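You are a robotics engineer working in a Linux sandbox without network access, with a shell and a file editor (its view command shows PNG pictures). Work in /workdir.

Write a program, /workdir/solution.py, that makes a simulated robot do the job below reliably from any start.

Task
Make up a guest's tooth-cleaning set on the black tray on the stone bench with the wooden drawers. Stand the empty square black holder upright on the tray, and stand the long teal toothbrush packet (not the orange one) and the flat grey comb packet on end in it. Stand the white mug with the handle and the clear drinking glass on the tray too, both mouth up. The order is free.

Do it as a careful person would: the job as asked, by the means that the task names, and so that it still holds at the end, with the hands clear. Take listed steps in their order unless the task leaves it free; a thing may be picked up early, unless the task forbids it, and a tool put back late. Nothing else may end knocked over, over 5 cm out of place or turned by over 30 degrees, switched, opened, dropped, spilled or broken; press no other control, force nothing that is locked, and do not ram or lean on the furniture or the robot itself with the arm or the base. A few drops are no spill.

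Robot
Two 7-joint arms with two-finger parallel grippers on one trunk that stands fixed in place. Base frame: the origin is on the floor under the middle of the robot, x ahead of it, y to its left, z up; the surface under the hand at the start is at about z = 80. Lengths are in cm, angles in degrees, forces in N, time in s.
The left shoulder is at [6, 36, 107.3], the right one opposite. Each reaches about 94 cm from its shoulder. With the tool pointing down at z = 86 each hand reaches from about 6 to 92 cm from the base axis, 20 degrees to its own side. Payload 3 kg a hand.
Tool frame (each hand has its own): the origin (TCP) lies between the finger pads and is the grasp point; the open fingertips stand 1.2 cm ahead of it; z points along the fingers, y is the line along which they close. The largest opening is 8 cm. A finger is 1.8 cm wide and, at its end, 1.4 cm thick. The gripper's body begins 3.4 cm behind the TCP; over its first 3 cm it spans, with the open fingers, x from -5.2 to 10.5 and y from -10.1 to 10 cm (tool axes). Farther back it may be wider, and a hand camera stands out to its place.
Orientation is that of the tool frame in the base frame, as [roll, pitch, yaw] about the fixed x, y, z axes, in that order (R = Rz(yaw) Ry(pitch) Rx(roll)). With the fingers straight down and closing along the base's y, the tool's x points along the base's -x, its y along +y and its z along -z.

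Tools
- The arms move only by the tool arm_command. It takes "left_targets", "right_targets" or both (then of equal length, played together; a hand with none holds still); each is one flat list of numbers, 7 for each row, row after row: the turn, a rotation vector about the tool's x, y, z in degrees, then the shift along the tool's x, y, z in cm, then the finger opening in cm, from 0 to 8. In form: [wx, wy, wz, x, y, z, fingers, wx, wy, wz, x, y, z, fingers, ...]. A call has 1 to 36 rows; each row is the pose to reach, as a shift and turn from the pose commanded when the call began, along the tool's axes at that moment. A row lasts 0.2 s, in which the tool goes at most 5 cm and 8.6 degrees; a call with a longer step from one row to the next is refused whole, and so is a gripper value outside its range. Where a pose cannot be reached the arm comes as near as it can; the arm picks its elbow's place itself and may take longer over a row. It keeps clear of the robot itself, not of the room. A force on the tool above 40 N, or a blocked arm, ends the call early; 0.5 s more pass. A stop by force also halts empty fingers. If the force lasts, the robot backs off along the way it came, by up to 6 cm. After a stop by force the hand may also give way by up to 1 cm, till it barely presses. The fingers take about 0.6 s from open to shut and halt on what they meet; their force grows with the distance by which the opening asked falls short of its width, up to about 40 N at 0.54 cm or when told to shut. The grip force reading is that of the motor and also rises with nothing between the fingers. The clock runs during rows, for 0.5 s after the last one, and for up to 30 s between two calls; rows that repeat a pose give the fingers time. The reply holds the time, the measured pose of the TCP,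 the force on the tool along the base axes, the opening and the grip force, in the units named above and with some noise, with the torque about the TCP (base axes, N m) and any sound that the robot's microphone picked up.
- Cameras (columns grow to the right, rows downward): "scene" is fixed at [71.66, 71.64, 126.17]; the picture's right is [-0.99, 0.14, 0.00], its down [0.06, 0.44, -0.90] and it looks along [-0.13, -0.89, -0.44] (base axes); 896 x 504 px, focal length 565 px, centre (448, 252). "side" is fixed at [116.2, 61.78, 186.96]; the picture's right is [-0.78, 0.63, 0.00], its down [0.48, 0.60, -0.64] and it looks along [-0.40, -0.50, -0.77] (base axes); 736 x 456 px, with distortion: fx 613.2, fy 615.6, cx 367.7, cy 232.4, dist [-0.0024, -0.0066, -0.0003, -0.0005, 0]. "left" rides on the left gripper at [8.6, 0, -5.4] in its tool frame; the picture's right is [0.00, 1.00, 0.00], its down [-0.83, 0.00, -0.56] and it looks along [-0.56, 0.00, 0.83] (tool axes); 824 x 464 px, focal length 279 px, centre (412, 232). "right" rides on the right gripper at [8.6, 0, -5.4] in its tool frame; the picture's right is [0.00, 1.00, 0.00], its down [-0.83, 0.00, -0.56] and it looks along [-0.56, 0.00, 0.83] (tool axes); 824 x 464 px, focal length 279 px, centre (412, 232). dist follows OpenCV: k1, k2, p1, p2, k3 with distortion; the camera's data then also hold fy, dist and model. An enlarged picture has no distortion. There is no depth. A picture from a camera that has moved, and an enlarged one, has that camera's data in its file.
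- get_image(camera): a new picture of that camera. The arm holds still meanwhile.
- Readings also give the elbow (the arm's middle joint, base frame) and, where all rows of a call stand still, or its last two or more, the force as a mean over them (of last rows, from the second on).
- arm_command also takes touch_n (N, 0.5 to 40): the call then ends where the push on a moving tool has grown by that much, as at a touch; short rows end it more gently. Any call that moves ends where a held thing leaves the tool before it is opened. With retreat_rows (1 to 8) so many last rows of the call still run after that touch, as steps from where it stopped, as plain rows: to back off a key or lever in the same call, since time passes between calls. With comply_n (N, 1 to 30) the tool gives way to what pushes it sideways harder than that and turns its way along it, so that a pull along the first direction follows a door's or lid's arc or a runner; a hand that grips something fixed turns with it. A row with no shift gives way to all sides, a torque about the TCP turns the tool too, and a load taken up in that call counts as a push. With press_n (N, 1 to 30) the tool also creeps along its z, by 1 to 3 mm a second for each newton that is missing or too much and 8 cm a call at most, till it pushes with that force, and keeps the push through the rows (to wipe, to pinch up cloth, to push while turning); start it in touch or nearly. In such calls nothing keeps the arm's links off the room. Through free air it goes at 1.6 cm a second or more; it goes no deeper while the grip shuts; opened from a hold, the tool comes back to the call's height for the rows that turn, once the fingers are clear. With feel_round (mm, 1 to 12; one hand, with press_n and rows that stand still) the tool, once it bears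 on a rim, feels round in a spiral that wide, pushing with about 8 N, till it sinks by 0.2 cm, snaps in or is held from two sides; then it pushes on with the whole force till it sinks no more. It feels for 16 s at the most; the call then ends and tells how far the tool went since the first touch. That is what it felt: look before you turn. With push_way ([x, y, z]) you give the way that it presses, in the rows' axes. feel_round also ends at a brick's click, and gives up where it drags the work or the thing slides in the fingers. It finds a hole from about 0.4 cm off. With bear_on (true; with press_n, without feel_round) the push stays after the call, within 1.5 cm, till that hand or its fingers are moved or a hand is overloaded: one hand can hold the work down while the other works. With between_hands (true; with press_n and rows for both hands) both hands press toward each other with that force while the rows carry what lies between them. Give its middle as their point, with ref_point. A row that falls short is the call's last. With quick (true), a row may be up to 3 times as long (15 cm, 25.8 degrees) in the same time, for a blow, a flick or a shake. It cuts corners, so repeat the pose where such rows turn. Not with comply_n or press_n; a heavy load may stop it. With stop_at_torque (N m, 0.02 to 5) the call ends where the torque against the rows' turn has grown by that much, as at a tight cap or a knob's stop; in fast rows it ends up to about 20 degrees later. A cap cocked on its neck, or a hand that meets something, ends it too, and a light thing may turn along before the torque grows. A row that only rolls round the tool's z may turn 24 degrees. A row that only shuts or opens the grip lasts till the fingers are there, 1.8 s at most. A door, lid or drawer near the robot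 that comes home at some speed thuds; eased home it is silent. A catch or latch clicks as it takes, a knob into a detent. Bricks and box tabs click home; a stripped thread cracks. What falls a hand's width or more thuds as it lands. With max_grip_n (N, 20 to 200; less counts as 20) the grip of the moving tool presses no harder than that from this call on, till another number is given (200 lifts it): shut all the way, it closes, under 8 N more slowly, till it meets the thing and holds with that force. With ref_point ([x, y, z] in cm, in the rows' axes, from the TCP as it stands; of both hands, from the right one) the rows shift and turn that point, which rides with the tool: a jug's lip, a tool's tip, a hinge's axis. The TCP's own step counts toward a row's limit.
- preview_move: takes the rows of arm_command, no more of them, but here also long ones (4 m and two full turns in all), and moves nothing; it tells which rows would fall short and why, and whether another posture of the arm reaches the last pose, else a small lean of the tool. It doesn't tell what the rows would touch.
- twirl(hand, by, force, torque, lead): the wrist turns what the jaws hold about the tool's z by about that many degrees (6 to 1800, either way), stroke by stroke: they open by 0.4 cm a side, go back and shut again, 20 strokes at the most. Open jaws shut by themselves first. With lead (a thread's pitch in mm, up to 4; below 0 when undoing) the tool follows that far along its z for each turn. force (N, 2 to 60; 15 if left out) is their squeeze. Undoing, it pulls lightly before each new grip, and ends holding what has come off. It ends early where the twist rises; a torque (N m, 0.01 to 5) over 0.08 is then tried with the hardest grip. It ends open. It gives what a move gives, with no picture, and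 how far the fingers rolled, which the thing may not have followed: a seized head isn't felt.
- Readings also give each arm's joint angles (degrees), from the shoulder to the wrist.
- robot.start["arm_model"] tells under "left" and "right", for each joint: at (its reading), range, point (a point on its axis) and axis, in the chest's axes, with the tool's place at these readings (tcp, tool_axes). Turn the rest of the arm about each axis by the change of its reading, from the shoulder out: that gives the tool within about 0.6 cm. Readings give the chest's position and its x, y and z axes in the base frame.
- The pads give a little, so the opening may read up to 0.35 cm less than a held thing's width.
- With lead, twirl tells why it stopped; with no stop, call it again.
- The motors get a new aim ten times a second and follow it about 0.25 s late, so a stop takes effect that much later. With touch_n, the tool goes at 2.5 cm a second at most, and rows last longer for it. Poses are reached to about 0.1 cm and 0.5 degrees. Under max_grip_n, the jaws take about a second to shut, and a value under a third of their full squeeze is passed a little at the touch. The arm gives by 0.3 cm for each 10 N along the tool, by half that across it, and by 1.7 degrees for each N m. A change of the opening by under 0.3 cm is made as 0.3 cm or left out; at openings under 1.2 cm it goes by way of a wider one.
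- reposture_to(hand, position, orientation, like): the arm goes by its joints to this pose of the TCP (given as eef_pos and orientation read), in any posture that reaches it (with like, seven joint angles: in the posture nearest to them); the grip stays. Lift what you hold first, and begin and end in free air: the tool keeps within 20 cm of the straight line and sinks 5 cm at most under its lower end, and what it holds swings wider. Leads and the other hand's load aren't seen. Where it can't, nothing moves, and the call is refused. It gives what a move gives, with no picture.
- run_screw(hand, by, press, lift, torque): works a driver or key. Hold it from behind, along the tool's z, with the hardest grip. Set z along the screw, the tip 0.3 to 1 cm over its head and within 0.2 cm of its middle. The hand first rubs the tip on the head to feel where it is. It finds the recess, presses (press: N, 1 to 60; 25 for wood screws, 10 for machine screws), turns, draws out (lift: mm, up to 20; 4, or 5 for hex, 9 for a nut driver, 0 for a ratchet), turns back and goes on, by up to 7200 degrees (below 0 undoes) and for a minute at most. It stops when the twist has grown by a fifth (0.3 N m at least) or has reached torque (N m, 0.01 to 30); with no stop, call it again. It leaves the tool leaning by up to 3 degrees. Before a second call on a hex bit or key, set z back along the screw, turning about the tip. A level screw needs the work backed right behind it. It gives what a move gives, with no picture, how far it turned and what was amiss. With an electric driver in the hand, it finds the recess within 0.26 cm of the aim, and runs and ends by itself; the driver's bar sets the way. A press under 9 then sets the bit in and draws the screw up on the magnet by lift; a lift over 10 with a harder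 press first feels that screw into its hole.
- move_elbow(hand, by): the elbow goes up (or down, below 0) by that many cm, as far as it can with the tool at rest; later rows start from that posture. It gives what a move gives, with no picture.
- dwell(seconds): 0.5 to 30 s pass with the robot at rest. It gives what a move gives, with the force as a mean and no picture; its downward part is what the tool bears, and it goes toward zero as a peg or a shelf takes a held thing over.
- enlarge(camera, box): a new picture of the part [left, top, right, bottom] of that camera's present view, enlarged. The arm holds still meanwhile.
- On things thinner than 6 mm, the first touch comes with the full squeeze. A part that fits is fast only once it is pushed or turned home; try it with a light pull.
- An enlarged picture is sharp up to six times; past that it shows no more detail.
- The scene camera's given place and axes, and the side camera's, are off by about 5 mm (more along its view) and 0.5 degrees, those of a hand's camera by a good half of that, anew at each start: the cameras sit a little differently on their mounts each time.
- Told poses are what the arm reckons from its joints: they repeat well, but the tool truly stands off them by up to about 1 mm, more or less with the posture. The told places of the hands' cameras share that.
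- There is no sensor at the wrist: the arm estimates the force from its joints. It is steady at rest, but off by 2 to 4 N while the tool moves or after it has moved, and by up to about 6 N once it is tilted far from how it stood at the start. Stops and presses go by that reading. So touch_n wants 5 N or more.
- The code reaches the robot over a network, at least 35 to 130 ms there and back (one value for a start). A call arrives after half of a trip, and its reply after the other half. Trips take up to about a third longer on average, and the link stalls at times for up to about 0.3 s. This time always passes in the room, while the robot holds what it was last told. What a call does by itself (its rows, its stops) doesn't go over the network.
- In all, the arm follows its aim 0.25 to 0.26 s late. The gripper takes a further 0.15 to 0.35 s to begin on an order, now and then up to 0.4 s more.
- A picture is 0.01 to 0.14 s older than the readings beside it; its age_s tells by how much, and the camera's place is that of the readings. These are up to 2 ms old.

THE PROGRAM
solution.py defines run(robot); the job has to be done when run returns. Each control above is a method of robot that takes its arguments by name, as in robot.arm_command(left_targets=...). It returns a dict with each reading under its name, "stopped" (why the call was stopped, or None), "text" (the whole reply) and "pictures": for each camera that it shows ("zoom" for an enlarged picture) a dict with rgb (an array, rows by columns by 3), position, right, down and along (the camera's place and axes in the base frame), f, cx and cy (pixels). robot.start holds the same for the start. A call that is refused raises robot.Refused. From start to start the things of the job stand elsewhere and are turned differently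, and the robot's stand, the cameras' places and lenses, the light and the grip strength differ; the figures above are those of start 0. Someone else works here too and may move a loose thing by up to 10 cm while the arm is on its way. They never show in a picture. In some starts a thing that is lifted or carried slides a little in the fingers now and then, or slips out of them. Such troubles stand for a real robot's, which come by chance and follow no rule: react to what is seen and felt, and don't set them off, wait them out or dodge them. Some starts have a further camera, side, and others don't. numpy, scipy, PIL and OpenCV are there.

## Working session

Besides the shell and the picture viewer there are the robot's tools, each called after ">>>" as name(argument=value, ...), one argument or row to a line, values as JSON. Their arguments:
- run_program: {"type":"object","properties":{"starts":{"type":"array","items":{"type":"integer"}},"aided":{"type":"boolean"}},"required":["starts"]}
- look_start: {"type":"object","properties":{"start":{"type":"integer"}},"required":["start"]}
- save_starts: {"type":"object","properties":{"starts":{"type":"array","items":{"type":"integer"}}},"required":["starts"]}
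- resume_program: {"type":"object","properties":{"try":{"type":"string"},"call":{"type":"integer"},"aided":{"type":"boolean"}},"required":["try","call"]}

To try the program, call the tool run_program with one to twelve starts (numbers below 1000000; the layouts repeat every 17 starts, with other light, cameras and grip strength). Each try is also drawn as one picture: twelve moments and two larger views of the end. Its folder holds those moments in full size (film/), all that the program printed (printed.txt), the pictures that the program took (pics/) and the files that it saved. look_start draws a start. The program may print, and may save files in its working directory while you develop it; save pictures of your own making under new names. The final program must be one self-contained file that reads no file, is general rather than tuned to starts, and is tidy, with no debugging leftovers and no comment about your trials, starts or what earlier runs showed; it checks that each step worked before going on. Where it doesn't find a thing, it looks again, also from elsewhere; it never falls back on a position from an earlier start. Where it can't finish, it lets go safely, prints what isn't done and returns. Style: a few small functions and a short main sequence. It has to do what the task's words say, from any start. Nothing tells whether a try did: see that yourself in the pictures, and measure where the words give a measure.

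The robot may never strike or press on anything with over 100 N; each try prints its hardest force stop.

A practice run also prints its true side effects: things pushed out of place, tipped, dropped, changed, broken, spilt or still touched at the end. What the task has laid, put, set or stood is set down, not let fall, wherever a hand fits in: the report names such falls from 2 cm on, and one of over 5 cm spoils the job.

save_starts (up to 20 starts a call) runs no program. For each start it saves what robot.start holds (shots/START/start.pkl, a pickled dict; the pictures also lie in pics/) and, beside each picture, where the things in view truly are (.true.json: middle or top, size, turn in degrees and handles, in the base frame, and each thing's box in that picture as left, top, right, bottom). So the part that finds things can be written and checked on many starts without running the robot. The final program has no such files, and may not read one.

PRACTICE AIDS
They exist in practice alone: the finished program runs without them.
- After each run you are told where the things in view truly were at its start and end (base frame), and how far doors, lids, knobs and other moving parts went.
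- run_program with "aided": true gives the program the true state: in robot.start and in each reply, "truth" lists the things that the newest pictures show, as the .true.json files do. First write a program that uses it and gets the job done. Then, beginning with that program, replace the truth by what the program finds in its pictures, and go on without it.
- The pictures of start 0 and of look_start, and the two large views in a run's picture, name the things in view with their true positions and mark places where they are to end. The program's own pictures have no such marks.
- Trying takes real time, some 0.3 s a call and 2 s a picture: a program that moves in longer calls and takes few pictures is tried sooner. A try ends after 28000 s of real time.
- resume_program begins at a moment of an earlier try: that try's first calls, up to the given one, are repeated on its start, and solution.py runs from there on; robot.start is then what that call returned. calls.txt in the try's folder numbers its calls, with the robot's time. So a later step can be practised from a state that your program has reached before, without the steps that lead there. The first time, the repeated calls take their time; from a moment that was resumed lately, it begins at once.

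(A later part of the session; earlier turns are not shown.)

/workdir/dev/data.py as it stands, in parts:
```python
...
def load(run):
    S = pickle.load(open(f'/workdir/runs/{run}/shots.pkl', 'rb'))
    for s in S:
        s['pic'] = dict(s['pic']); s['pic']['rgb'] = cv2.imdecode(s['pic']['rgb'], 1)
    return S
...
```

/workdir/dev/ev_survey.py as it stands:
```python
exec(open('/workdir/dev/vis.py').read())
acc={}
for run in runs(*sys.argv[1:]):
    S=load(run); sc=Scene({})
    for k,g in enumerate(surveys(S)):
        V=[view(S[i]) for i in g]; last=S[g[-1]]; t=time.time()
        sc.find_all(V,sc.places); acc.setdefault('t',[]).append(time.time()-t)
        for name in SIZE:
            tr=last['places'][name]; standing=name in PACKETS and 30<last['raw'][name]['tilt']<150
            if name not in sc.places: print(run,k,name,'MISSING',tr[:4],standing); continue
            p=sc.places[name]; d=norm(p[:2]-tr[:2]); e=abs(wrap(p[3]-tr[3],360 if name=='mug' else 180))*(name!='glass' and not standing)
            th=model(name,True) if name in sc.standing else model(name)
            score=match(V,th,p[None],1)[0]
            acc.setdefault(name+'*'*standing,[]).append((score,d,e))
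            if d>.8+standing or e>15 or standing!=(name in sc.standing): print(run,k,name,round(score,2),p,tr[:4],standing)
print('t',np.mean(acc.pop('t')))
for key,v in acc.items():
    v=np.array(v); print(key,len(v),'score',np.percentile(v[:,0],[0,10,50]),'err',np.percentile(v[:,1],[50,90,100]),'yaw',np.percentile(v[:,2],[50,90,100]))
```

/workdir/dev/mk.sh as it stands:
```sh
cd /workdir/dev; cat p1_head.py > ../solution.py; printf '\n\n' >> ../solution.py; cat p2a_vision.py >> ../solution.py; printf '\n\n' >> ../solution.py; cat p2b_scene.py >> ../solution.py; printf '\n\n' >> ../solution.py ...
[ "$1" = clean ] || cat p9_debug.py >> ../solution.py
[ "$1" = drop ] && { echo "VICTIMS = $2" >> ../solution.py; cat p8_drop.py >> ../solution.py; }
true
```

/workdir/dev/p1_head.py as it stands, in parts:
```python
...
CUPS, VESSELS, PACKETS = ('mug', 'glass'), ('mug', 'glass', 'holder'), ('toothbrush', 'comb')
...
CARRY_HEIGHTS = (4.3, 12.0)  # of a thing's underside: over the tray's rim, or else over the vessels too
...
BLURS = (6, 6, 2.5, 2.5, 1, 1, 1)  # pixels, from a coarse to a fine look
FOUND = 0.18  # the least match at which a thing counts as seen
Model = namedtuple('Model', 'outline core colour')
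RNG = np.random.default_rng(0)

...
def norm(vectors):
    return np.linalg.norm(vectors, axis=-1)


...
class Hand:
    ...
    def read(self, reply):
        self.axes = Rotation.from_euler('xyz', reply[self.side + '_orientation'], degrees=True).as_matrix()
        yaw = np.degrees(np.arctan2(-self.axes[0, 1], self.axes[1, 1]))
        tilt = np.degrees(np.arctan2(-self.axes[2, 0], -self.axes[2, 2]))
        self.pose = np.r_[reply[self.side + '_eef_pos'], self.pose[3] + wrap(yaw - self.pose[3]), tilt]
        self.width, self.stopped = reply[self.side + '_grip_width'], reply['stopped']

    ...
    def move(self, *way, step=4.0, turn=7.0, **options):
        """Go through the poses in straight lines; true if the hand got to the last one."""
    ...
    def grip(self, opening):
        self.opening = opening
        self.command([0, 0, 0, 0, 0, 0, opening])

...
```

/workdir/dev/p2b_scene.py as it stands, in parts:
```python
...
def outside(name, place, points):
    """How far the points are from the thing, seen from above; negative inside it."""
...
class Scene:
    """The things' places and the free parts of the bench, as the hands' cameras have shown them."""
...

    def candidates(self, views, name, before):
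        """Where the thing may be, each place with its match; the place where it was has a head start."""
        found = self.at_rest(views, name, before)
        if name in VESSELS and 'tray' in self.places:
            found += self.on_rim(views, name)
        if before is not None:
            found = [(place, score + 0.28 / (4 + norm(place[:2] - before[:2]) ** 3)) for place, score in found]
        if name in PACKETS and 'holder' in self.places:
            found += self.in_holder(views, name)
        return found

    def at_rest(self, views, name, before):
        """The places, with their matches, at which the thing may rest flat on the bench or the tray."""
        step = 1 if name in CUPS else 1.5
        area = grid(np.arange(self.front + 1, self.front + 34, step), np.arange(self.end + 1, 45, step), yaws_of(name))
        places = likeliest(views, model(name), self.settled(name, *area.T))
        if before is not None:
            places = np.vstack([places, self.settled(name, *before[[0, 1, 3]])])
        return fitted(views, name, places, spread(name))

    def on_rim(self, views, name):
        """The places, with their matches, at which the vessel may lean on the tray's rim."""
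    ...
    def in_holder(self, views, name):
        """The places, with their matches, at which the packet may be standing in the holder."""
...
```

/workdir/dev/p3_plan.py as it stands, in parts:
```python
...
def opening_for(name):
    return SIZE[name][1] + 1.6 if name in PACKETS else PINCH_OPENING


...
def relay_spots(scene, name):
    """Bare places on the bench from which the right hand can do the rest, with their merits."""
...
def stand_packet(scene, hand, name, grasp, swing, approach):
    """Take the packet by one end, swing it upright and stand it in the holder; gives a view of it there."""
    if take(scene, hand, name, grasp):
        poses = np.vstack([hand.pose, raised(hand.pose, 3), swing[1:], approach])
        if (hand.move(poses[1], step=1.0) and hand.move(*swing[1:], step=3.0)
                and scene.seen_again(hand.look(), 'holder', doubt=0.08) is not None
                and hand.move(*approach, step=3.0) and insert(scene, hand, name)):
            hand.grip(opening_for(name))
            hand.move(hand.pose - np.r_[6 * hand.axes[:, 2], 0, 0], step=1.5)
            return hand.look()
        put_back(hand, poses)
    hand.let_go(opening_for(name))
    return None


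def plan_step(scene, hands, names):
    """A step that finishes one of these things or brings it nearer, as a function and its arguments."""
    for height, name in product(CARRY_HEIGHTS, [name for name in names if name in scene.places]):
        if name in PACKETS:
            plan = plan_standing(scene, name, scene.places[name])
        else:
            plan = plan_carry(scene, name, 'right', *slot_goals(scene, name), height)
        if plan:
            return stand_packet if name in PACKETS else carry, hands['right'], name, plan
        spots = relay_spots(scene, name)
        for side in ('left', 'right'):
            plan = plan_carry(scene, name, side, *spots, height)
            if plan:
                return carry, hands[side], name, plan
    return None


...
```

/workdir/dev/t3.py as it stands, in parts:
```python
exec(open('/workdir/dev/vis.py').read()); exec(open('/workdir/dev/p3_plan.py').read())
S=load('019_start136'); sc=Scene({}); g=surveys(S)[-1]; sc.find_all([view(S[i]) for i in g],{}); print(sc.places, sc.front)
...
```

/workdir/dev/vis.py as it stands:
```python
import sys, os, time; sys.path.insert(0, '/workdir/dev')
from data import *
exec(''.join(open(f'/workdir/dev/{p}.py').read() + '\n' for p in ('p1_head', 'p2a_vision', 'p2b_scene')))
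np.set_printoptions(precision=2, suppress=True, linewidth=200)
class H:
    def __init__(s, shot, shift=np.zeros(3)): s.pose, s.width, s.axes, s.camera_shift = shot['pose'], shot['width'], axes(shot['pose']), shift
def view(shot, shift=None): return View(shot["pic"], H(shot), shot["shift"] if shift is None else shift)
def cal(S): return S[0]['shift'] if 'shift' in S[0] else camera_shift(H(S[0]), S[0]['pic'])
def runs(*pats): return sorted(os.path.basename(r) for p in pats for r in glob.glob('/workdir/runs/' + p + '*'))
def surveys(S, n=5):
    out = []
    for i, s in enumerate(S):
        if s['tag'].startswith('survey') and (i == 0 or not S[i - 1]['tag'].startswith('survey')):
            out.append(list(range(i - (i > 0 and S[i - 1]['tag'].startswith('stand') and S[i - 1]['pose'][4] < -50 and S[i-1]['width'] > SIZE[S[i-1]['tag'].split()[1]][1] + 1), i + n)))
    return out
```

```bash
cd /workdir/dev; export OMP_NUM_THREADS=1; python - <<'E'
s=open('p3_plan.py').read()
old="""        spots = relay_spots(scene, name)
        for side in ('left', 'right'):
"""
new="""        if scene.attempts[name] > 3 and height < max(CARRY_HEIGHTS):
            continue
        spots = relay_spots(scene, name)
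        for side in ('left', 'right'):
"""
assert old in s
s=s.replace(old,new); open('p3_plan.py','w').write(s)
E
(python harness.py 2 68 > /tmp/h0.txt) & (python harness.py 3 34 > /tmp/h1.txt; python ev_survey.py 020_start147 020_start149 019_start130 016_start107 016_start104 >> /tmp/h1.txt); wait; cat /tmp/h0.txt /tmp/h1.txt | cut -c1-260
```

```text
bad 0 of 68 2.3s each
10 False muR glR hoR co!110>100 NO toothbrush {'ho': [61, -44, 190], 'to': [74, 32, 88], 'co': [61, -47, 0], 'mu': [76, -37, -80], 'gl': [71, -47, 270], 'tr': [70, -44, 203]}
bad 1 of 34 2.5s each
016_start107 4 tray 0.28 [ 69.12 -54.86  80.9   17.31   0.     0.  ] [ 69.4 -55.9  80.9  17. ] False
020_start147 3 holder 0.21 [ 57.78 -42.49  85.25  78.64   0.     0.  ] [ 58.2 -43.2  85.2 170. ] False
020_start147 4 holder 0.2 [ 57.85 -42.41  85.25  77.61   0.     0.  ] [ 58.2 -43.2  85.2 170. ] False
020_start149 0 toothbrush 0.21 [80.9  24.09 80.7   6.04  0.    0.  ] [68.  19.  80.7  0. ] False
020_start149 1 toothbrush 0.2 [ 80.86  24.12  80.7  184.95   0.     0.  ] [68.  19.  80.7  0. ] False
020_start149 2 toothbrush 0.21 [ 80.94  24.07  80.7  184.85   0.     0.  ] [68.  19.  80.7  0. ] False
020_start149 3 toothbrush 0.21 [80.89 24.13 80.7   5.07  0.    0.  ] [68.  19.  80.7  0. ] False
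t 8.009943182403976
tray 37 score [0.18 0.22 0.28] err [0.28 0.44 1.07] yaw [0.19 0.37 0.69]
holder 37 score [0.18 0.21 0.3 ] err [0.28 0.46 0.87] yaw [ 0.6   1.4  88.64]
mug 37 score [0.23 0.28 0.33] err [0.22 0.4  0.43] yaw [0.55 1.89 3.15]
glass 37 score [0.14 0.23 0.3 ] err [0.18 0.38 0.48] yaw [0. 0. 0.]
toothbrush 27 score [0.2  0.21 0.24] err [ 0.33 13.85 13.9 ] yaw [0.69 4.89 6.04]
comb 32 score [0.26 0.3  0.37] err [0.22 0.45 0.52] yaw [0.22 0.48 0.68]
toothbrush* 10 score [0.28 0.28 0.34] err [0.31 0.6  0.87] yaw [0. 0. 0.]
comb* 5 score [0.3  0.31 0.33] err [0.73 1.03 1.22] yaw [0. 0. 0.]
```

```bash
cd /workdir/dev; export OMP_NUM_THREADS=1; python - <<'E'
s=open('p2b_scene.py').read()
a=s.index("    def candidates("); b=s.index("    def at_rest(")
s=s[:a]+'''    def candidates(self, views, name, before):
        """Where the thing may be, each place with its match; where it is expected it has a head start."""
        found = self.at_rest(views, name, before)
        if name in PACKETS:
            inside = self.in_holder(views, name) if 'holder' in self.places else []
            return found + [(place, score + HEAD_START * (name in self.standing)) for place, score in inside]
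        if name in VESSELS and 'tray' in self.places:
            found += self.on_rim(views, name)
        if before is None:
            return found
        return [(place, score + HEAD_START / (1 + norm(place[:2] - before[:2]) ** 3 / 4)) for place, score in found]

'''+s[b:]
open('p2b_scene.py','w').write(s)
s=open('p1_head.py').read()
s=s.replace("FOUND = 0.18  # the least match at which a thing counts as seen\n","FOUND = 0.18  # the least match at which a thing counts as seen\nHEAD_START = 0.07\n")
open('p1_head.py','w').write(s)
s=open('p3_plan.py').read()
old="""            hand.grip(opening_for(name))
            hand.move(hand.pose - np.r_[6"""
assert old in s
s=s.replace(old,"""            scene.standing.add(name)
            hand.grip(opening_for(name))
            hand.move(hand.pose - np.r_[6""")
open('p3_plan.py','w').write(s)
E
cat > t12.py <<'E'
exec(open('/workdir/dev/vis.py').read())
# margins of the packets' true candidates over false ones once the holder is on the tray
R=[]
for run in runs('017','019','020')[int(sys.argv[1])::2]:
    S=load(run); G=[g for g in surveys(S) if g[-1]<len(S)]
    for k in range(max(0,len(G)-3),len(G)):
        g=G[k]; V=[view(S[i]) for i in g]; last=S[g[-1]]; sc=Scene({}); sc.places={n:last['places'][n] for n in ('tray','holder')}
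        if outside('tray',sc.places['tray'],sc.places['holder'])>0: continue
        bare = ndimage.binary_opening(np.any([v.bare(sc.cells) for v in V], 0), np.ones((3, 3)))
        sc.front = sc.cells[np.argmax(bare.sum(1) > 25), 0, 0] - 1; sc.end = sc.cells[0, np.argmax(bare.sum(0) > 8), 1] - 1
        for name in PACKETS:
            tr=last['places'][name]; st=30<last['raw'][name]['tilt']<150
            F=sc.at_rest(V,name,None); I=sc.in_holder(V,name); mx=lambda L:max(L,default=0)
            tf=mx([s for p,s in F if not st and norm(p[:2]-tr[:2])<1.5]); ff=mx([s for p,s in F if st or norm(p[:2]-tr[:2])>=3]); i_=mx([s for p,s in I])
            R.append((name=='comb',st,tf,ff,i_))
            if (i_ if st else tf)-max(ff,0 if st else i_,FOUND)<0.06: print(run,k,name,st,np.array([tf,ff,i_]),flush=True)
pickle.dump(R,open(f'/tmp/m{sys.argv[1]}.pkl','wb'))
E
(python t12.py 0 > /tmp/r0.txt 2>&1 & python t12.py 1 > /tmp/r1.txt 2>&1; wait); cat /tmp/r0.txt /tmp/r1.txt; python - <<'E'
import pickle,numpy as np
R=np.array(pickle.load(open('/tmp/m0.pkl','rb'))+pickle.load(open('/tmp/m1.pkl','rb'))); np.set_printoptions(precision=2,suppress=True)
for c in (0,1):
  for st in (0,1):
    r=R[(R[:,0]==c)&(R[:,1]==st)][:,2:]; print(c,st,len(r),np.percentile(r,[0,10,50,90,100],axis=0).T.tolist().__repr__()[:0]); print(np.percentile(r,[0,10,50,90,100],axis=0).T)
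E
```

```text
017_start116 7 comb False [0.   0.12 0.13]
017_start118 7 comb True [0.   0.1  0.14]
019_start130 7 toothbrush True [0.   0.14 0.23]
019_start134 7 toothbrush True [0.   0.13 0.22]
020_start146 5 comb True [0.   0.11 0.23]
017_start113 6 toothbrush True [0.   0.17 0.23]
017_start113 7 toothbrush True [0.   0.16 0.23]
019_start139 7 comb True [0.   0.1  0.23]
0 0 25 
[[0.32 0.35 0.43 0.48 0.52]
 [0.12 0.13 0.16 0.2  0.21]
 [0.04 0.04 0.06 0.09 0.12]]
0 1 68 
[[0.   0.   0.   0.   0.  ]
 [0.11 0.12 0.15 0.17 0.19]
 [0.22 0.26 0.34 0.41 0.45]]
1 0 63 
[[0.   0.38 0.47 0.5  0.52]
 [0.09 0.13 0.16 0.18 0.19]
 [0.   0.11 0.15 0.21 0.33]]
1 1 30 
[[0.   0.   0.   0.   0.  ]
 [0.07 0.09 0.1  0.13 0.15]
 [0.14 0.24 0.34 0.44 0.47]]
```

```bash
cd /workdir/dev; python - <<'E'
import pickle,numpy as np
R=np.array(pickle.load(open('/tmp/m0.pkl','rb'))+pickle.load(open('/tmp/m1.pkl','rb'))); np.set_printoptions(precision=2,suppress=True)
r=R[(R[:,0]==1)&(R[:,1]==0)]; print(r[np.argsort(-r[:,4])][:8,2:]); print(r[np.argsort(r[:,2])][:6,2:])
E
```

```text
[[0.47 0.14 0.33]
 [0.47 0.13 0.3 ]
 [0.47 0.15 0.26]
 [0.49 0.17 0.25]
 [0.47 0.16 0.25]
 [0.36 0.16 0.22]
 [0.46 0.17 0.22]
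 [0.51 0.12 0.2 ]]
[[0.   0.12 0.13]
 [0.35 0.09 0.1 ]
 [0.36 0.16 0.22]
 [0.36 0.12 0.11]
 [0.37 0.13 0.15]
 [0.37 0.16 0.2 ]]
```

```bash
cd /workdir/dev; export OMP_NUM_THREADS=1; sh mk.sh; python -c "import ast;ast.parse(open('/workdir/solution.py').read())"; awk 'length>120' p1_head.py p2a_vision.py p2b_scene.py p3_plan.py
```

```text
(no output)
```

>>> run_program(
  starts=[147,150,151,152,153,154,155,156,157,158,159,160],
  aided=true,
)

```text
start 147: the program ran to its end; ended at 311 s after 137 calls; force stops 0; side effects: none; picture: runs/021_start147/film.png
truly, at the start (base frame, cm): amenity holder middle [76.0, 8.0, 84.8], turned 180.0 degrees; amenity tray top [65.3, -48.7, 80.3], turned -109.0 degrees; toothbrush packet middle [68.6, 24.9, 80.7], turned -88.0 degrees; spare amenity holder top [76.0, 8.0, 80.4], turned 180.0 degrees; comb packet middle [65.0, 16.0, 80.3], turned -90.0 degrees; tooth mug middle [71.4, -8.4, 84.7], turned -100.0 degrees; tumbler middle [57.9, 1.6, 84.6], turned 12.0 degrees; amenity tray middle [65.3, -48.7, 80.9], turned -109.0 degrees; blue-banded cup's bag middle [89.0, -18.1, 84.8]; blue-banded cup middle [89.0, -18.0, 84.2], turned 30.0 degrees; shower cap packet middle [88.0, 30.5, 80.5]; green-banded cup's bag middle [90.0, -6.0, 84.8]; green-banded cup middle [90.0, -6.0, 84.2], turned 100.0 degrees
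truly, at the end (base frame, cm): amenity holder middle [58.4, -43.4, 85.2], turned 172.0 degrees; amenity tray top [65.3, -48.7, 80.3], turned -109.0 degrees; toothbrush packet middle [57.6, -46.2, 92.2], turned -8.0 degrees; spare amenity holder top [58.4, -43.4, 80.8], turned 172.0 degrees; comb packet middle [58.4, -41.1, 90.3], turned -6.0 degrees; tooth mug middle [73.6, -49.5, 85.1], turned -104.0 degrees; tumbler middle [63.9, -51.9, 85.0], turned 9.0 degrees; amenity tray middle [65.3, -48.7, 80.9], turned -109.0 degrees
truly, parts that move: comb drawer slides from 0 (shut) to 380 (open) mm: 0 at the start, 0 to 0 on the way, 0 at the end; cup drawer slides from 0 (shut) to 380 (open) mm: 0 at the start, 0 to 0 on the way, 0 at the end; spare soap pump slides from 0 (shut) to 13 (open) mm: -0 at the start, -0 to -0 on the way, -0 at the end; dental kit drawer slides from 0 (shut) to 380 (open) mm: 0 at the start, 0 to 0 on the way, 0 at the end; tissue drawer slides from 0 (shut) to 380 (open) mm: 0 at the start, 0 to 0 on the way, 0 at the end
The set is made up.

start 150: the program ran to its end; ended at 370 s after 161 calls; force stops 0; side effects: none; picture: runs/021_start150/film.png
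truly, at the start (base frame, cm): amenity holder middle [76.0, 13.0, 84.8], turned 180.0 degrees; amenity tray top [65.2, -27.2, 80.3], turned -162.0 degrees; toothbrush packet middle [68.0, 29.0, 80.7], turned -90.0 degrees; spare amenity holder top [76.0, 13.0, 80.4], turned 180.0 degrees; comb packet middle [65.0, 21.0, 80.3], turned -90.0 degrees; tooth mug middle [72.9, -0.2, 84.7], turned -77.0 degrees; tumbler middle [59.1, -2.8, 84.6], turned 84.0 degrees; amenity tray middle [65.2, -27.2, 80.9], turned -162.0 degrees; blue-banded cup's bag middle [89.0, -13.1, 84.8]; blue-banded cup middle [89.0, -13.0, 84.2], turned 30.0 degrees; comb drawer middle [73.6, -34.2, 66.5], slid to 0.0 (shut 0.0, open 38.0)
truly, at the end (base frame, cm): amenity holder middle [59.7, -20.8, 85.2], turned -159.0 degrees; amenity tray top [65.2, -27.2, 80.3], turned -162.0 degrees; toothbrush packet middle [60.4, -23.5, 92.2], turned 21.0 degrees; spare amenity holder top [59.7, -20.8, 80.8], turned -159.0 degrees; comb packet middle [58.7, -18.2, 90.3], turned 21.0 degrees; tooth mug middle [69.1, -27.7, 85.1], turned -71.0 degrees; tumbler middle [64.5, -36.8, 85.0], turned 84.0 degrees; amenity tray middle [65.2, -27.2, 80.9], turned -162.0 degrees
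truly, parts that move: comb drawer slides from 0 (shut) to 380 (open) mm: 0 at the start, 0 to 0 on the way, 0 at the end; cup drawer slides from 0 (shut) to 380 (open) mm: 0 at the start, 0 to 0 on the way, 0 at the end; spare soap pump slides from 0 (shut) to 13 (open) mm: -0 at the start, -0 to -0 on the way, -0 at the end; dental kit drawer slides from 0 (shut) to 380 (open) mm: 0 at the start, 0 to 0 on the way, 0 at the end; tissue drawer slides from 0 (shut) to 380 (open) mm: 0 at the start, 0 to 0 on the way, 0 at the end
The set is made up.

start 151: the program ran to its end; ended at 363 s after 160 calls; force stops 0; side effects: none; picture: runs/021_start151/film.png
truly, at the start (base frame, cm): amenity holder middle [81.0, 13.0, 84.8], turned -180.0 degrees; amenity tray top [76.7, -34.2, 80.3], turned 112.0 degrees; toothbrush packet middle [73.0, 29.0, 80.7], turned -90.0 degrees; spare amenity holder top [81.0, 13.0, 80.4], turned -180.0 degrees; comb packet middle [66.5, 21.1, 80.3], turned -85.0 degrees; tooth mug middle [79.2, 1.0, 84.7], turned 180.0 degrees; tumbler middle [64.3, 3.5, 84.6], turned -42.0 degrees; amenity tray middle [76.7, -34.2, 80.9], turned 112.0 degrees
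truly, at the end (base frame, cm): amenity holder middle [68.0, -34.1, 85.2], turned -150.0 degrees; amenity tray top [76.7, -34.2, 80.3], turned 111.0 degrees; toothbrush packet middle [69.3, -36.8, 92.2], turned -150.0 degrees; spare amenity holder top [68.0, -34.1, 80.8], turned -150.0 degrees; comb packet middle [66.4, -31.4, 90.3], turned 30.0 degrees; tooth mug middle [81.6, -28.1, 85.1], turned -180.0 degrees; tumbler middle [77.9, -38.0, 85.0], turned -43.0 degrees; amenity tray middle [76.7, -34.2, 80.9], turned 111.0 degrees
truly, parts that move: comb drawer slides from 0 (shut) to 380 (open) mm: 0 at the start, 0 to 0 on the way, 0 at the end; cup drawer slides from 0 (shut) to 380 (open) mm: 0 at the start, 0 to 0 on the way, 0 at the end; spare soap pump slides from 0 (shut) to 13 (open) mm: -0 at the start, -0 to -0 on the way, -0 at the end; dental kit drawer slides from 0 (shut) to 380 (open) mm: 0 at the start, 0 to 0 on the way, 0 at the end; tissue drawer slides from 0 (shut) to 380 (open) mm: 0 at the start, 0 to 0 on the way, 0 at the end
The set is made up.

start 152: the program ran to its end; ended at 327 s after 144 calls; force stops 0; side effects: none; picture: runs/021_start152/film.png
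truly, at the start (base frame, cm): amenity holder middle [76.0, 3.0, 84.8], turned -180.0 degrees; amenity tray top [71.8, -47.7, 80.3], turned -117.0 degrees; toothbrush packet middle [68.0, 19.0, 80.7], turned -90.0 degrees; spare amenity holder top [76.0, 3.0, 80.4], turned -180.0 degrees; comb packet middle [65.0, 11.0, 80.3], turned -90.0 degrees; tooth mug middle [74.2, -9.0, 84.7], turned 180.0 degrees; tumbler middle [61.3, 0.8, 84.6], turned 104.0 degrees; amenity tray middle [71.8, -47.7, 80.9], turned -117.0 degrees; blue-banded cup's bag middle [89.0, -23.0, 84.8]; blue-banded cup middle [89.0, -23.0, 84.2], turned 30.0 degrees; comb drawer middle [73.6, -44.1, 66.5], slid to 0.0 (shut 0.0, open 38.0)
truly, at the end (base frame, cm): amenity holder middle [66.2, -41.6, 85.2], turned -140.0 degrees; amenity tray top [71.8, -47.7, 80.3], turned -117.0 degrees; toothbrush packet middle [67.8, -44.0, 92.2], turned 40.0 degrees; spare amenity holder top [66.2, -41.6, 80.8], turned -140.0 degrees; comb packet middle [64.0, -39.3, 90.3], turned 40.0 degrees; tooth mug middle [79.3, -48.2, 85.1], turned 160.0 degrees; tumbler middle [70.2, -51.6, 85.0], turned 108.0 degrees; amenity tray middle [71.8, -47.7, 80.9], turned -117.0 degrees
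truly, parts that move: comb drawer slides from 0 (shut) to 380 (open) mm: 0 at the start, 0 to 0 on the way, 0 at the end; cup drawer slides from 0 (shut) to 380 (open) mm: 0 at the start, 0 to 0 on the way, 0 at the end; spare soap pump slides from 0 (shut) to 13 (open) mm: -0 at the start, -0 to -0 on the way, -0 at the end; dental kit drawer slides from 0 (shut) to 380 (open) mm: 0 at the start, 0 to 0 on the way, 0 at the end; tissue drawer slides from 0 (shut) to 380 (open) mm: 0 at the start, 0 to 0 on the way, 0 at the end
The set is made up.

start 153: the program ran to its end; ended at 420 s after 185 calls; force stops 0; side effects: none; picture: runs/021_start153/film.png
truly, at the start (base frame, cm): amenity holder middle [81.0, 8.0, 84.8], turned -180.0 degrees; amenity tray top [76.3, -47.1, 80.3], turned -41.0 degrees; toothbrush packet middle [73.0, 24.0, 80.7], turned -90.0 degrees; spare amenity holder top [81.0, 8.0, 80.4], turned -180.0 degrees; comb packet middle [70.0, 16.0, 80.3], turned -90.0 degrees; tooth mug middle [80.4, -12.4, 84.7], turned 15.0 degrees; tumbler middle [62.8, -2.3, 84.6], turned 54.0 degrees; amenity tray middle [76.3, -47.1, 80.9], turned -41.0 degrees; shower cap packet middle [93.0, 30.5, 80.5]; cup drawer middle [78.6, 3.0, 66.5], slid to 0.0 (shut 0.0, open 38.0)
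truly, at the end (base frame, cm): amenity holder middle [78.8, -38.5, 85.2], turned 40.0 degrees; amenity tray top [76.3, -47.1, 80.3], turned -41.0 degrees; toothbrush packet middle [80.5, -40.8, 92.2], turned -142.0 degrees; spare amenity holder top [78.8, -38.5, 80.8], turned 40.0 degrees; comb packet middle [76.9, -36.2, 90.3], turned 39.0 degrees; tooth mug middle [68.6, -49.8, 85.1], turned 53.0 degrees; tumbler middle [77.9, -48.8, 85.0], turned 48.0 degrees; amenity tray middle [76.3, -47.1, 80.9], turned -41.0 degrees
truly, parts that move: cup drawer slides from 0 (shut) to 380 (open) mm: 0 at the start, 0 to 0 on the way, 0 at the end; spare soap pump slides from 0 (shut) to 13 (open) mm: -0 at the start, -0 to -0 on the way, -0 at the end; comb drawer slides from 0 (shut) to 380 (open) mm: 0 at the start, 0 to 0 on the way, 0 at the end; dental kit drawer slides from 0 (shut) to 380 (open) mm: 0 at the start, 0 to 0 on the way, 0 at the end; tissue drawer slides from 0 (shut) to 380 (open) mm: 0 at the start, 0 to 0 on the way, 0 at the end
The set is made up.

start 154: the program ran to its end; ended at 375 s after 163 calls; force stops 0; side effects: none; picture: runs/021_start154/film.png
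truly, at the start (base frame, cm): amenity holder middle [76.0, 13.0, 84.8], turned -180.0 degrees; amenity tray top [74.3, -38.3, 80.3], turned -68.0 degrees; toothbrush packet middle [68.0, 29.0, 80.7], turned -90.0 degrees; spare amenity holder top [76.0, 13.0, 80.4], turned -180.0 degrees; comb packet middle [65.0, 21.0, 80.3], turned -90.0 degrees; tooth mug middle [71.6, -9.6, 84.7], turned 4.0 degrees; tumbler middle [61.2, 7.0, 84.6], turned -151.0 degrees; amenity tray middle [74.3, -38.3, 80.9], turned -68.0 degrees
truly, at the end (base frame, cm): amenity holder middle [65.8, -38.7, 85.2], turned -151.0 degrees; amenity tray top [74.3, -38.3, 80.3], turned -68.0 degrees; toothbrush packet middle [66.8, -41.4, 92.2], turned 29.0 degrees; spare amenity holder top [65.8, -38.7, 80.8], turned -151.0 degrees; comb packet middle [64.2, -36.0, 90.3], turned 29.0 degrees; tooth mug middle [82.3, -33.3, 85.1], turned -40.0 degrees; tumbler middle [75.7, -42.1, 85.0], turned -153.0 degrees; amenity tray middle [74.3, -38.3, 80.9], turned -68.0 degrees
truly, parts that move: comb drawer slides from 0 (shut) to 380 (open) mm: 0 at the start, 0 to 0 on the way, 0 at the end; spare soap pump slides from 0 (shut) to 13 (open) mm: -0 at the start, -0 to -0 on the way, -0 at the end; cup drawer slides from 0 (shut) to 380 (open) mm: 0 at the start, 0 to 0 on the way, 0 at the end; dental kit drawer slides from 0 (shut) to 380 (open) mm: 0 at the start, 0 to 0 on the way, 0 at the end; tissue drawer slides from 0 (shut) to 380 (open) mm: 0 at the start, 0 to 0 on the way, 0 at the end
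The set is made up.

start 155: the program ran to its end; ended at 355 s after 159 calls; force stops 0; side effects: none; picture: runs/021_start155/film.png
truly, at the start (base frame, cm): amenity holder middle [76.0, 3.0, 84.8], turned 180.0 degrees; amenity tray top [64.7, -28.7, 80.3], turned 84.0 degrees; toothbrush packet middle [68.0, 19.0, 80.7], turned -90.0 degrees; spare amenity holder top [76.0, 3.0, 80.4], turned 180.0 degrees; comb packet middle [65.0, 13.5, 80.3], turned 89.0 degrees; tooth mug middle [74.2, -9.0, 84.7], turned 180.0 degrees; tumbler middle [61.6, 0.4, 84.6], turned 72.0 degrees; amenity tray middle [64.7, -28.7, 80.9], turned 84.0 degrees; shower cap packet middle [88.0, 25.5, 80.5]
truly, at the end (base frame, cm): amenity holder middle [57.0, -24.9, 85.2], turned -170.0 degrees; amenity tray top [64.7, -28.7, 80.3], turned 84.0 degrees; toothbrush packet middle [57.3, -27.8, 92.2], turned 10.0 degrees; spare amenity holder top [57.0, -24.9, 80.8], turned -170.0 degrees; comb packet middle [56.2, -21.8, 90.3], turned -169.0 degrees; tooth mug middle [71.4, -26.5, 85.1], turned -177.0 degrees; tumbler middle [64.1, -32.1, 85.0], turned 71.0 degrees; amenity tray middle [64.7, -28.7, 80.9], turned 84.0 degrees
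truly, parts that move: cup drawer slides from 0 (shut) to 380 (open) mm: 0 at the start, 0 to 0 on the way, 0 at the end; spare soap pump slides from 0 (shut) to 13 (open) mm: -0 at the start, -0 to -0 on the way, -0 at the end; comb drawer slides from 0 (shut) to 380 (open) mm: 0 at the start, 0 to 0 on the way, 0 at the end; dental kit drawer slides from 0 (shut) to 380 (open) mm: 0 at the start, 0 to 0 on the way, 0 at the end; tissue drawer slides from 0 (shut) to 380 (open) mm: 0 at the start, 0 to 0 on the way, 0 at the end
The set is made up.

start 156: the program ran to its end; ended at 405 s after 180 calls; force stops 0; side effects: none; picture: runs/021_start156/film.png
truly, at the start (base frame, cm): amenity holder middle [76.0, 13.0, 84.8], turned -180.0 degrees; amenity tray top [72.2, -33.5, 80.3], turned 109.0 degrees; toothbrush packet middle [68.0, 29.0, 80.7], turned -90.0 degrees; spare amenity holder top [76.0, 13.0, 80.4], turned -180.0 degrees; comb packet middle [65.0, 21.0, 80.3], turned -90.0 degrees; tooth mug middle [72.4, -4.1, 84.7], turned -50.0 degrees; tumbler middle [57.9, -0.5, 84.6], turned -2.0 degrees; amenity tray middle [72.2, -33.5, 80.9], turned 109.0 degrees; green-banded cup's bag middle [90.0, -0.9, 84.8]; green-banded cup middle [90.0, -1.0, 84.2], turned 100.0 degrees; shower cap packet middle [88.0, 35.5, 80.5]; spare soap pump middle [103.5, 14.1, 98.4], slid to -0.0 (shut 0.0, open 1.3); toothbrush packet middle [94.0, 22.0, 80.7], turned -88.0 degrees; pump collar middle [104.0, 14.0, 88.5], turned -85.0 degrees
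truly, at the end (base frame, cm): amenity holder middle [63.7, -33.3, 85.2], turned -149.0 degrees; amenity tray top [72.2, -33.5, 80.3], turned 109.0 degrees; toothbrush packet middle [65.2, -35.9, 90.7], turned 31.0 degrees; spare amenity holder top [63.7, -33.3, 80.8], turned -149.0 degrees; comb packet middle [64.1, -33.5, 89.6], turned 31.0 degrees; tooth mug middle [80.3, -28.4, 85.1], turned -50.0 degrees; tumbler middle [73.3, -37.3, 85.0], turned 1.0 degrees; amenity tray middle [72.2, -33.5, 80.9], turned 109.0 degrees
truly, parts that move: spare soap pump slides from 0 (shut) to 13 (open) mm: -0 at the start, -0 to -0 on the way, -0 at the end; cup drawer slides from 0 (shut) to 380 (open) mm: 0 at the start, 0 to 0 on the way, 0 at the end; comb drawer slides from 0 (shut) to 380 (open) mm: 0 at the start, 0 to 0 on the way, 0 at the end; dental kit drawer slides from 0 (shut) to 380 (open) mm: 0 at the start, 0 to 0 on the way, 0 at the end; tissue drawer slides from 0 (shut) to 380 (open) mm: 0 at the start, 0 to 0 on the way, 0 at the end
The set is made up.

start 157: the program ran to its end; ended at 364 s after 159 calls; force stops 0; side effects: none; picture: runs/021_start157/film.png
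truly, at the start (base frame, cm): amenity holder middle [76.0, 13.0, 84.8], turned -180.0 degrees; amenity tray top [67.6, -31.9, 80.3], turned -81.0 degrees; toothbrush packet middle [68.0, 29.0, 80.7], turned -90.0 degrees; spare amenity holder top [76.0, 13.0, 80.4], turned -180.0 degrees; comb packet middle [65.0, 21.0, 80.3], turned -90.0 degrees; tooth mug middle [60.5, -5.5, 84.7], turned -118.0 degrees; tumbler middle [57.7, 8.5, 84.6], turned -38.0 degrees; amenity tray middle [67.6, -31.9, 80.9], turned -81.0 degrees; shower cap packet middle [88.0, 35.5, 80.5]
truly, at the end (base frame, cm): amenity holder middle [59.5, -30.1, 85.2], turned -159.0 degrees; amenity tray top [67.6, -31.9, 80.3], turned -81.0 degrees; toothbrush packet middle [60.3, -32.9, 92.2], turned 21.0 degrees; spare amenity holder top [59.5, -30.1, 80.8], turned -159.0 degrees; comb packet middle [58.2, -27.2, 90.3], turned 21.0 degrees; tooth mug middle [75.3, -28.4, 85.1], turned -92.0 degrees; tumbler middle [68.3, -34.9, 85.0], turned -39.0 degrees; amenity tray middle [67.6, -31.9, 80.9], turned -81.0 degrees
truly, parts that move: cup drawer slides from 0 (shut) to 380 (open) mm: 0 at the start, 0 to 0 on the way, 0 at the end; comb drawer slides from 0 (shut) to 380 (open) mm: 0 at the start, 0 to 0 on the way, 0 at the end; spare soap pump slides from 0 (shut) to 13 (open) mm: -0 at the start, -0 to -0 on the way, -0 at the end; dental kit drawer slides from 0 (shut) to 380 (open) mm: 0 at the start, 0 to 0 on the way, 0 at the end; tissue drawer slides from 0 (shut) to 380 (open) mm: 0 at the start, 0 to 0 on the way, 0 at the end
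The set is made up.

start 158: the program ran to its end; ended at 630 s after 288 calls; force stops 0; side effects: none; picture: runs/021_start158/film.png
truly, at the start (base frame, cm): amenity holder middle [76.0, 3.0, 84.8], turned -180.0 degrees; amenity tray top [69.4, -55.9, 80.3], turned -73.0 degrees; toothbrush packet middle [68.0, 19.0, 80.7], turned -90.0 degrees; spare amenity holder top [76.0, 3.0, 80.4], turned -180.0 degrees; comb packet middle [65.0, 11.0, 80.3], turned -90.0 degrees; tooth mug middle [58.9, -19.0, 84.7], turned 168.0 degrees; tumbler middle [57.1, 2.1, 84.6], turned 111.0 degrees; amenity tray middle [69.4, -55.9, 80.9], turned -73.0 degrees
truly, at the end (base frame, cm): amenity holder middle [60.5, -55.3, 85.2], turned -149.0 degrees; amenity tray top [69.4, -55.9, 80.3], turned -73.0 degrees; toothbrush packet middle [61.2, -58.1, 92.2], turned 31.0 degrees; spare amenity holder top [60.5, -55.3, 80.8], turned -149.0 degrees; comb packet middle [58.7, -52.7, 90.3], turned 31.0 degrees; tooth mug middle [75.2, -48.4, 85.1], turned 172.0 degrees; tumbler middle [70.1, -59.6, 85.0], turned 109.0 degrees; amenity tray middle [69.4, -55.9, 80.9], turned -73.0 degrees
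truly, parts that move: cup drawer slides from 0 (shut) to 380 (open) mm: 0 at the start, 0 to 0 on the way, 0 at the end; comb drawer slides from 0 (shut) to 380 (open) mm: 0 at the start, 0 to 0 on the way, 0 at the end; spare soap pump slides from 0 (shut) to 13 (open) mm: -0 at the start, -0 to -0 on the way, -0 at the end; dental kit drawer slides from 0 (shut) to 380 (open) mm: 0 at the start, 0 to 0 on the way, 0 at the end; tissue drawer slides from 0 (shut) to 380 (open) mm: 0 at the start, 0 to 0 on the way, 0 at the end
The set is made up.

start 159: the program ran to its end; ended at 325 s after 138 calls; force stops 0; side effects: none; picture: runs/021_start159/film.png
truly, at the start (base frame, cm): amenity holder middle [76.0, 8.0, 84.8], turned 180.0 degrees; amenity tray top [71.2, -47.7, 80.3], turned -41.0 degrees; toothbrush packet middle [68.0, 24.0, 80.7], turned -90.0 degrees; spare amenity holder top [76.0, 8.0, 80.4], turned 180.0 degrees; comb packet middle [65.0, 16.0, 80.3], turned -90.0 degrees; tooth mug middle [74.2, -4.0, 84.7], turned 180.0 degrees; tumbler middle [61.2, 7.5, 84.6], turned 123.0 degrees; amenity tray middle [71.2, -47.7, 80.9], turned -41.0 degrees; blue-banded cup's bag middle [89.0, -18.1, 84.8]; blue-banded cup middle [89.0, -18.0, 84.2], turned 30.0 degrees; comb drawer middle [73.6, -39.2, 66.5], slid to 0.0 (shut 0.0, open 38.0); shower cap packet middle [88.0, 30.5, 80.5]
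truly, at the end (base frame, cm): amenity holder middle [74.3, -39.6, 85.2], turned -151.0 degrees; amenity tray top [71.2, -47.7, 80.3], turned -41.0 degrees; toothbrush packet middle [75.2, -42.3, 92.2], turned 29.0 degrees; spare amenity holder top [74.3, -39.6, 80.8], turned -151.0 degrees; comb packet middle [72.4, -37.0, 90.3], turned 29.0 degrees; tooth mug middle [62.5, -50.0, 85.1], turned 84.0 degrees; tumbler middle [73.7, -50.6, 85.0], turned 125.0 degrees; amenity tray middle [71.2, -47.7, 80.9], turned -41.0 degrees
truly, parts that move: comb drawer slides from 0 (shut) to 380 (open) mm: 0 at the start, 0 to 0 on the way, 0 at the end; cup drawer slides from 0 (shut) to 380 (open) mm: 0 at the start, 0 to 0 on the way, 0 at the end; spare soap pump slides from 0 (shut) to 13 (open) mm: -0 at the start, -0 to -0 on the way, -0 at the end; dental kit drawer slides from 0 (shut) to 380 (open) mm: 0 at the start, 0 to 0 on the way, 0 at the end; tissue drawer slides from 0 (shut) to 380 (open) mm: 0 at the start, 0 to 0 on the way, 0 at the end
The set is made up.

start 160: the program ran to its end; ended at 361 s after 163 calls; force stops 0; side effects: none; picture: runs/021_start160/film.png
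truly, at the start (base frame, cm): amenity holder middle [76.0, 13.0, 84.8], turned 180.0 degrees; amenity tray top [65.2, -23.1, 80.3], turned 158.0 degrees; toothbrush packet middle [68.0, 29.0, 80.7], turned -90.0 degrees; spare amenity holder top [76.0, 13.0, 80.4], turned 180.0 degrees; comb packet middle [65.0, 21.0, 80.3], turned -90.0 degrees; tooth mug middle [74.2, 1.0, 84.7], turned 180.0 degrees; tumbler middle [58.2, 5.2, 84.6], turned 73.0 degrees; amenity tray middle [65.2, -23.1, 80.9], turned 158.0 degrees; blue-banded cup's bag middle [89.0, -13.1, 84.8]; blue-banded cup middle [89.0, -13.0, 84.2], turned 30.0 degrees; shower cap packet middle [88.0, 35.5, 80.5]; comb drawer middle [73.6, -34.2, 66.5], slid to 0.0 (shut 0.0, open 38.0); green-banded cup middle [90.0, -1.0, 84.2], turned 100.0 degrees; green-banded cup's bag middle [90.0, -1.0, 84.8]; cup drawer middle [73.6, 8.0, 66.5], slid to 0.0 (shut 0.0, open 38.0)
truly, at the end (base frame, cm): amenity holder middle [64.8, -14.4, 85.2], turned 60.0 degrees; amenity tray top [65.2, -23.1, 80.3], turned 158.0 degrees; toothbrush packet middle [67.0, -16.2, 92.2], turned 60.0 degrees; spare amenity holder top [64.8, -14.4, 80.8], turned 60.0 degrees; comb packet middle [61.9, -13.0, 90.3], turned 60.0 degrees; tooth mug middle [57.8, -28.2, 85.1], turned 102.0 degrees; tumbler middle [68.2, -24.3, 85.0], turned 74.0 degrees; amenity tray middle [65.2, -23.1, 80.9], turned 158.0 degrees
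truly, parts that move: comb drawer slides from 0 (shut) to 380 (open) mm: 0 at the start, 0 to 0 on the way, 0 at the end; cup drawer slides from 0 (shut) to 380 (open) mm: 0 at the start, 0 to 0 on the way, 0 at the end; spare soap pump slides from 0 (shut) to 13 (open) mm: -0 at the start, -0 to -0 on the way, -0 at the end; dental kit drawer slides from 0 (shut) to 380 (open) mm: 0 at the start, 0 to 0 on the way, 0 at the end; tissue drawer slides from 0 (shut) to 380 (open) mm: 0 at the start, 0 to 0 on the way, 0 at the end
The set is made up.
```

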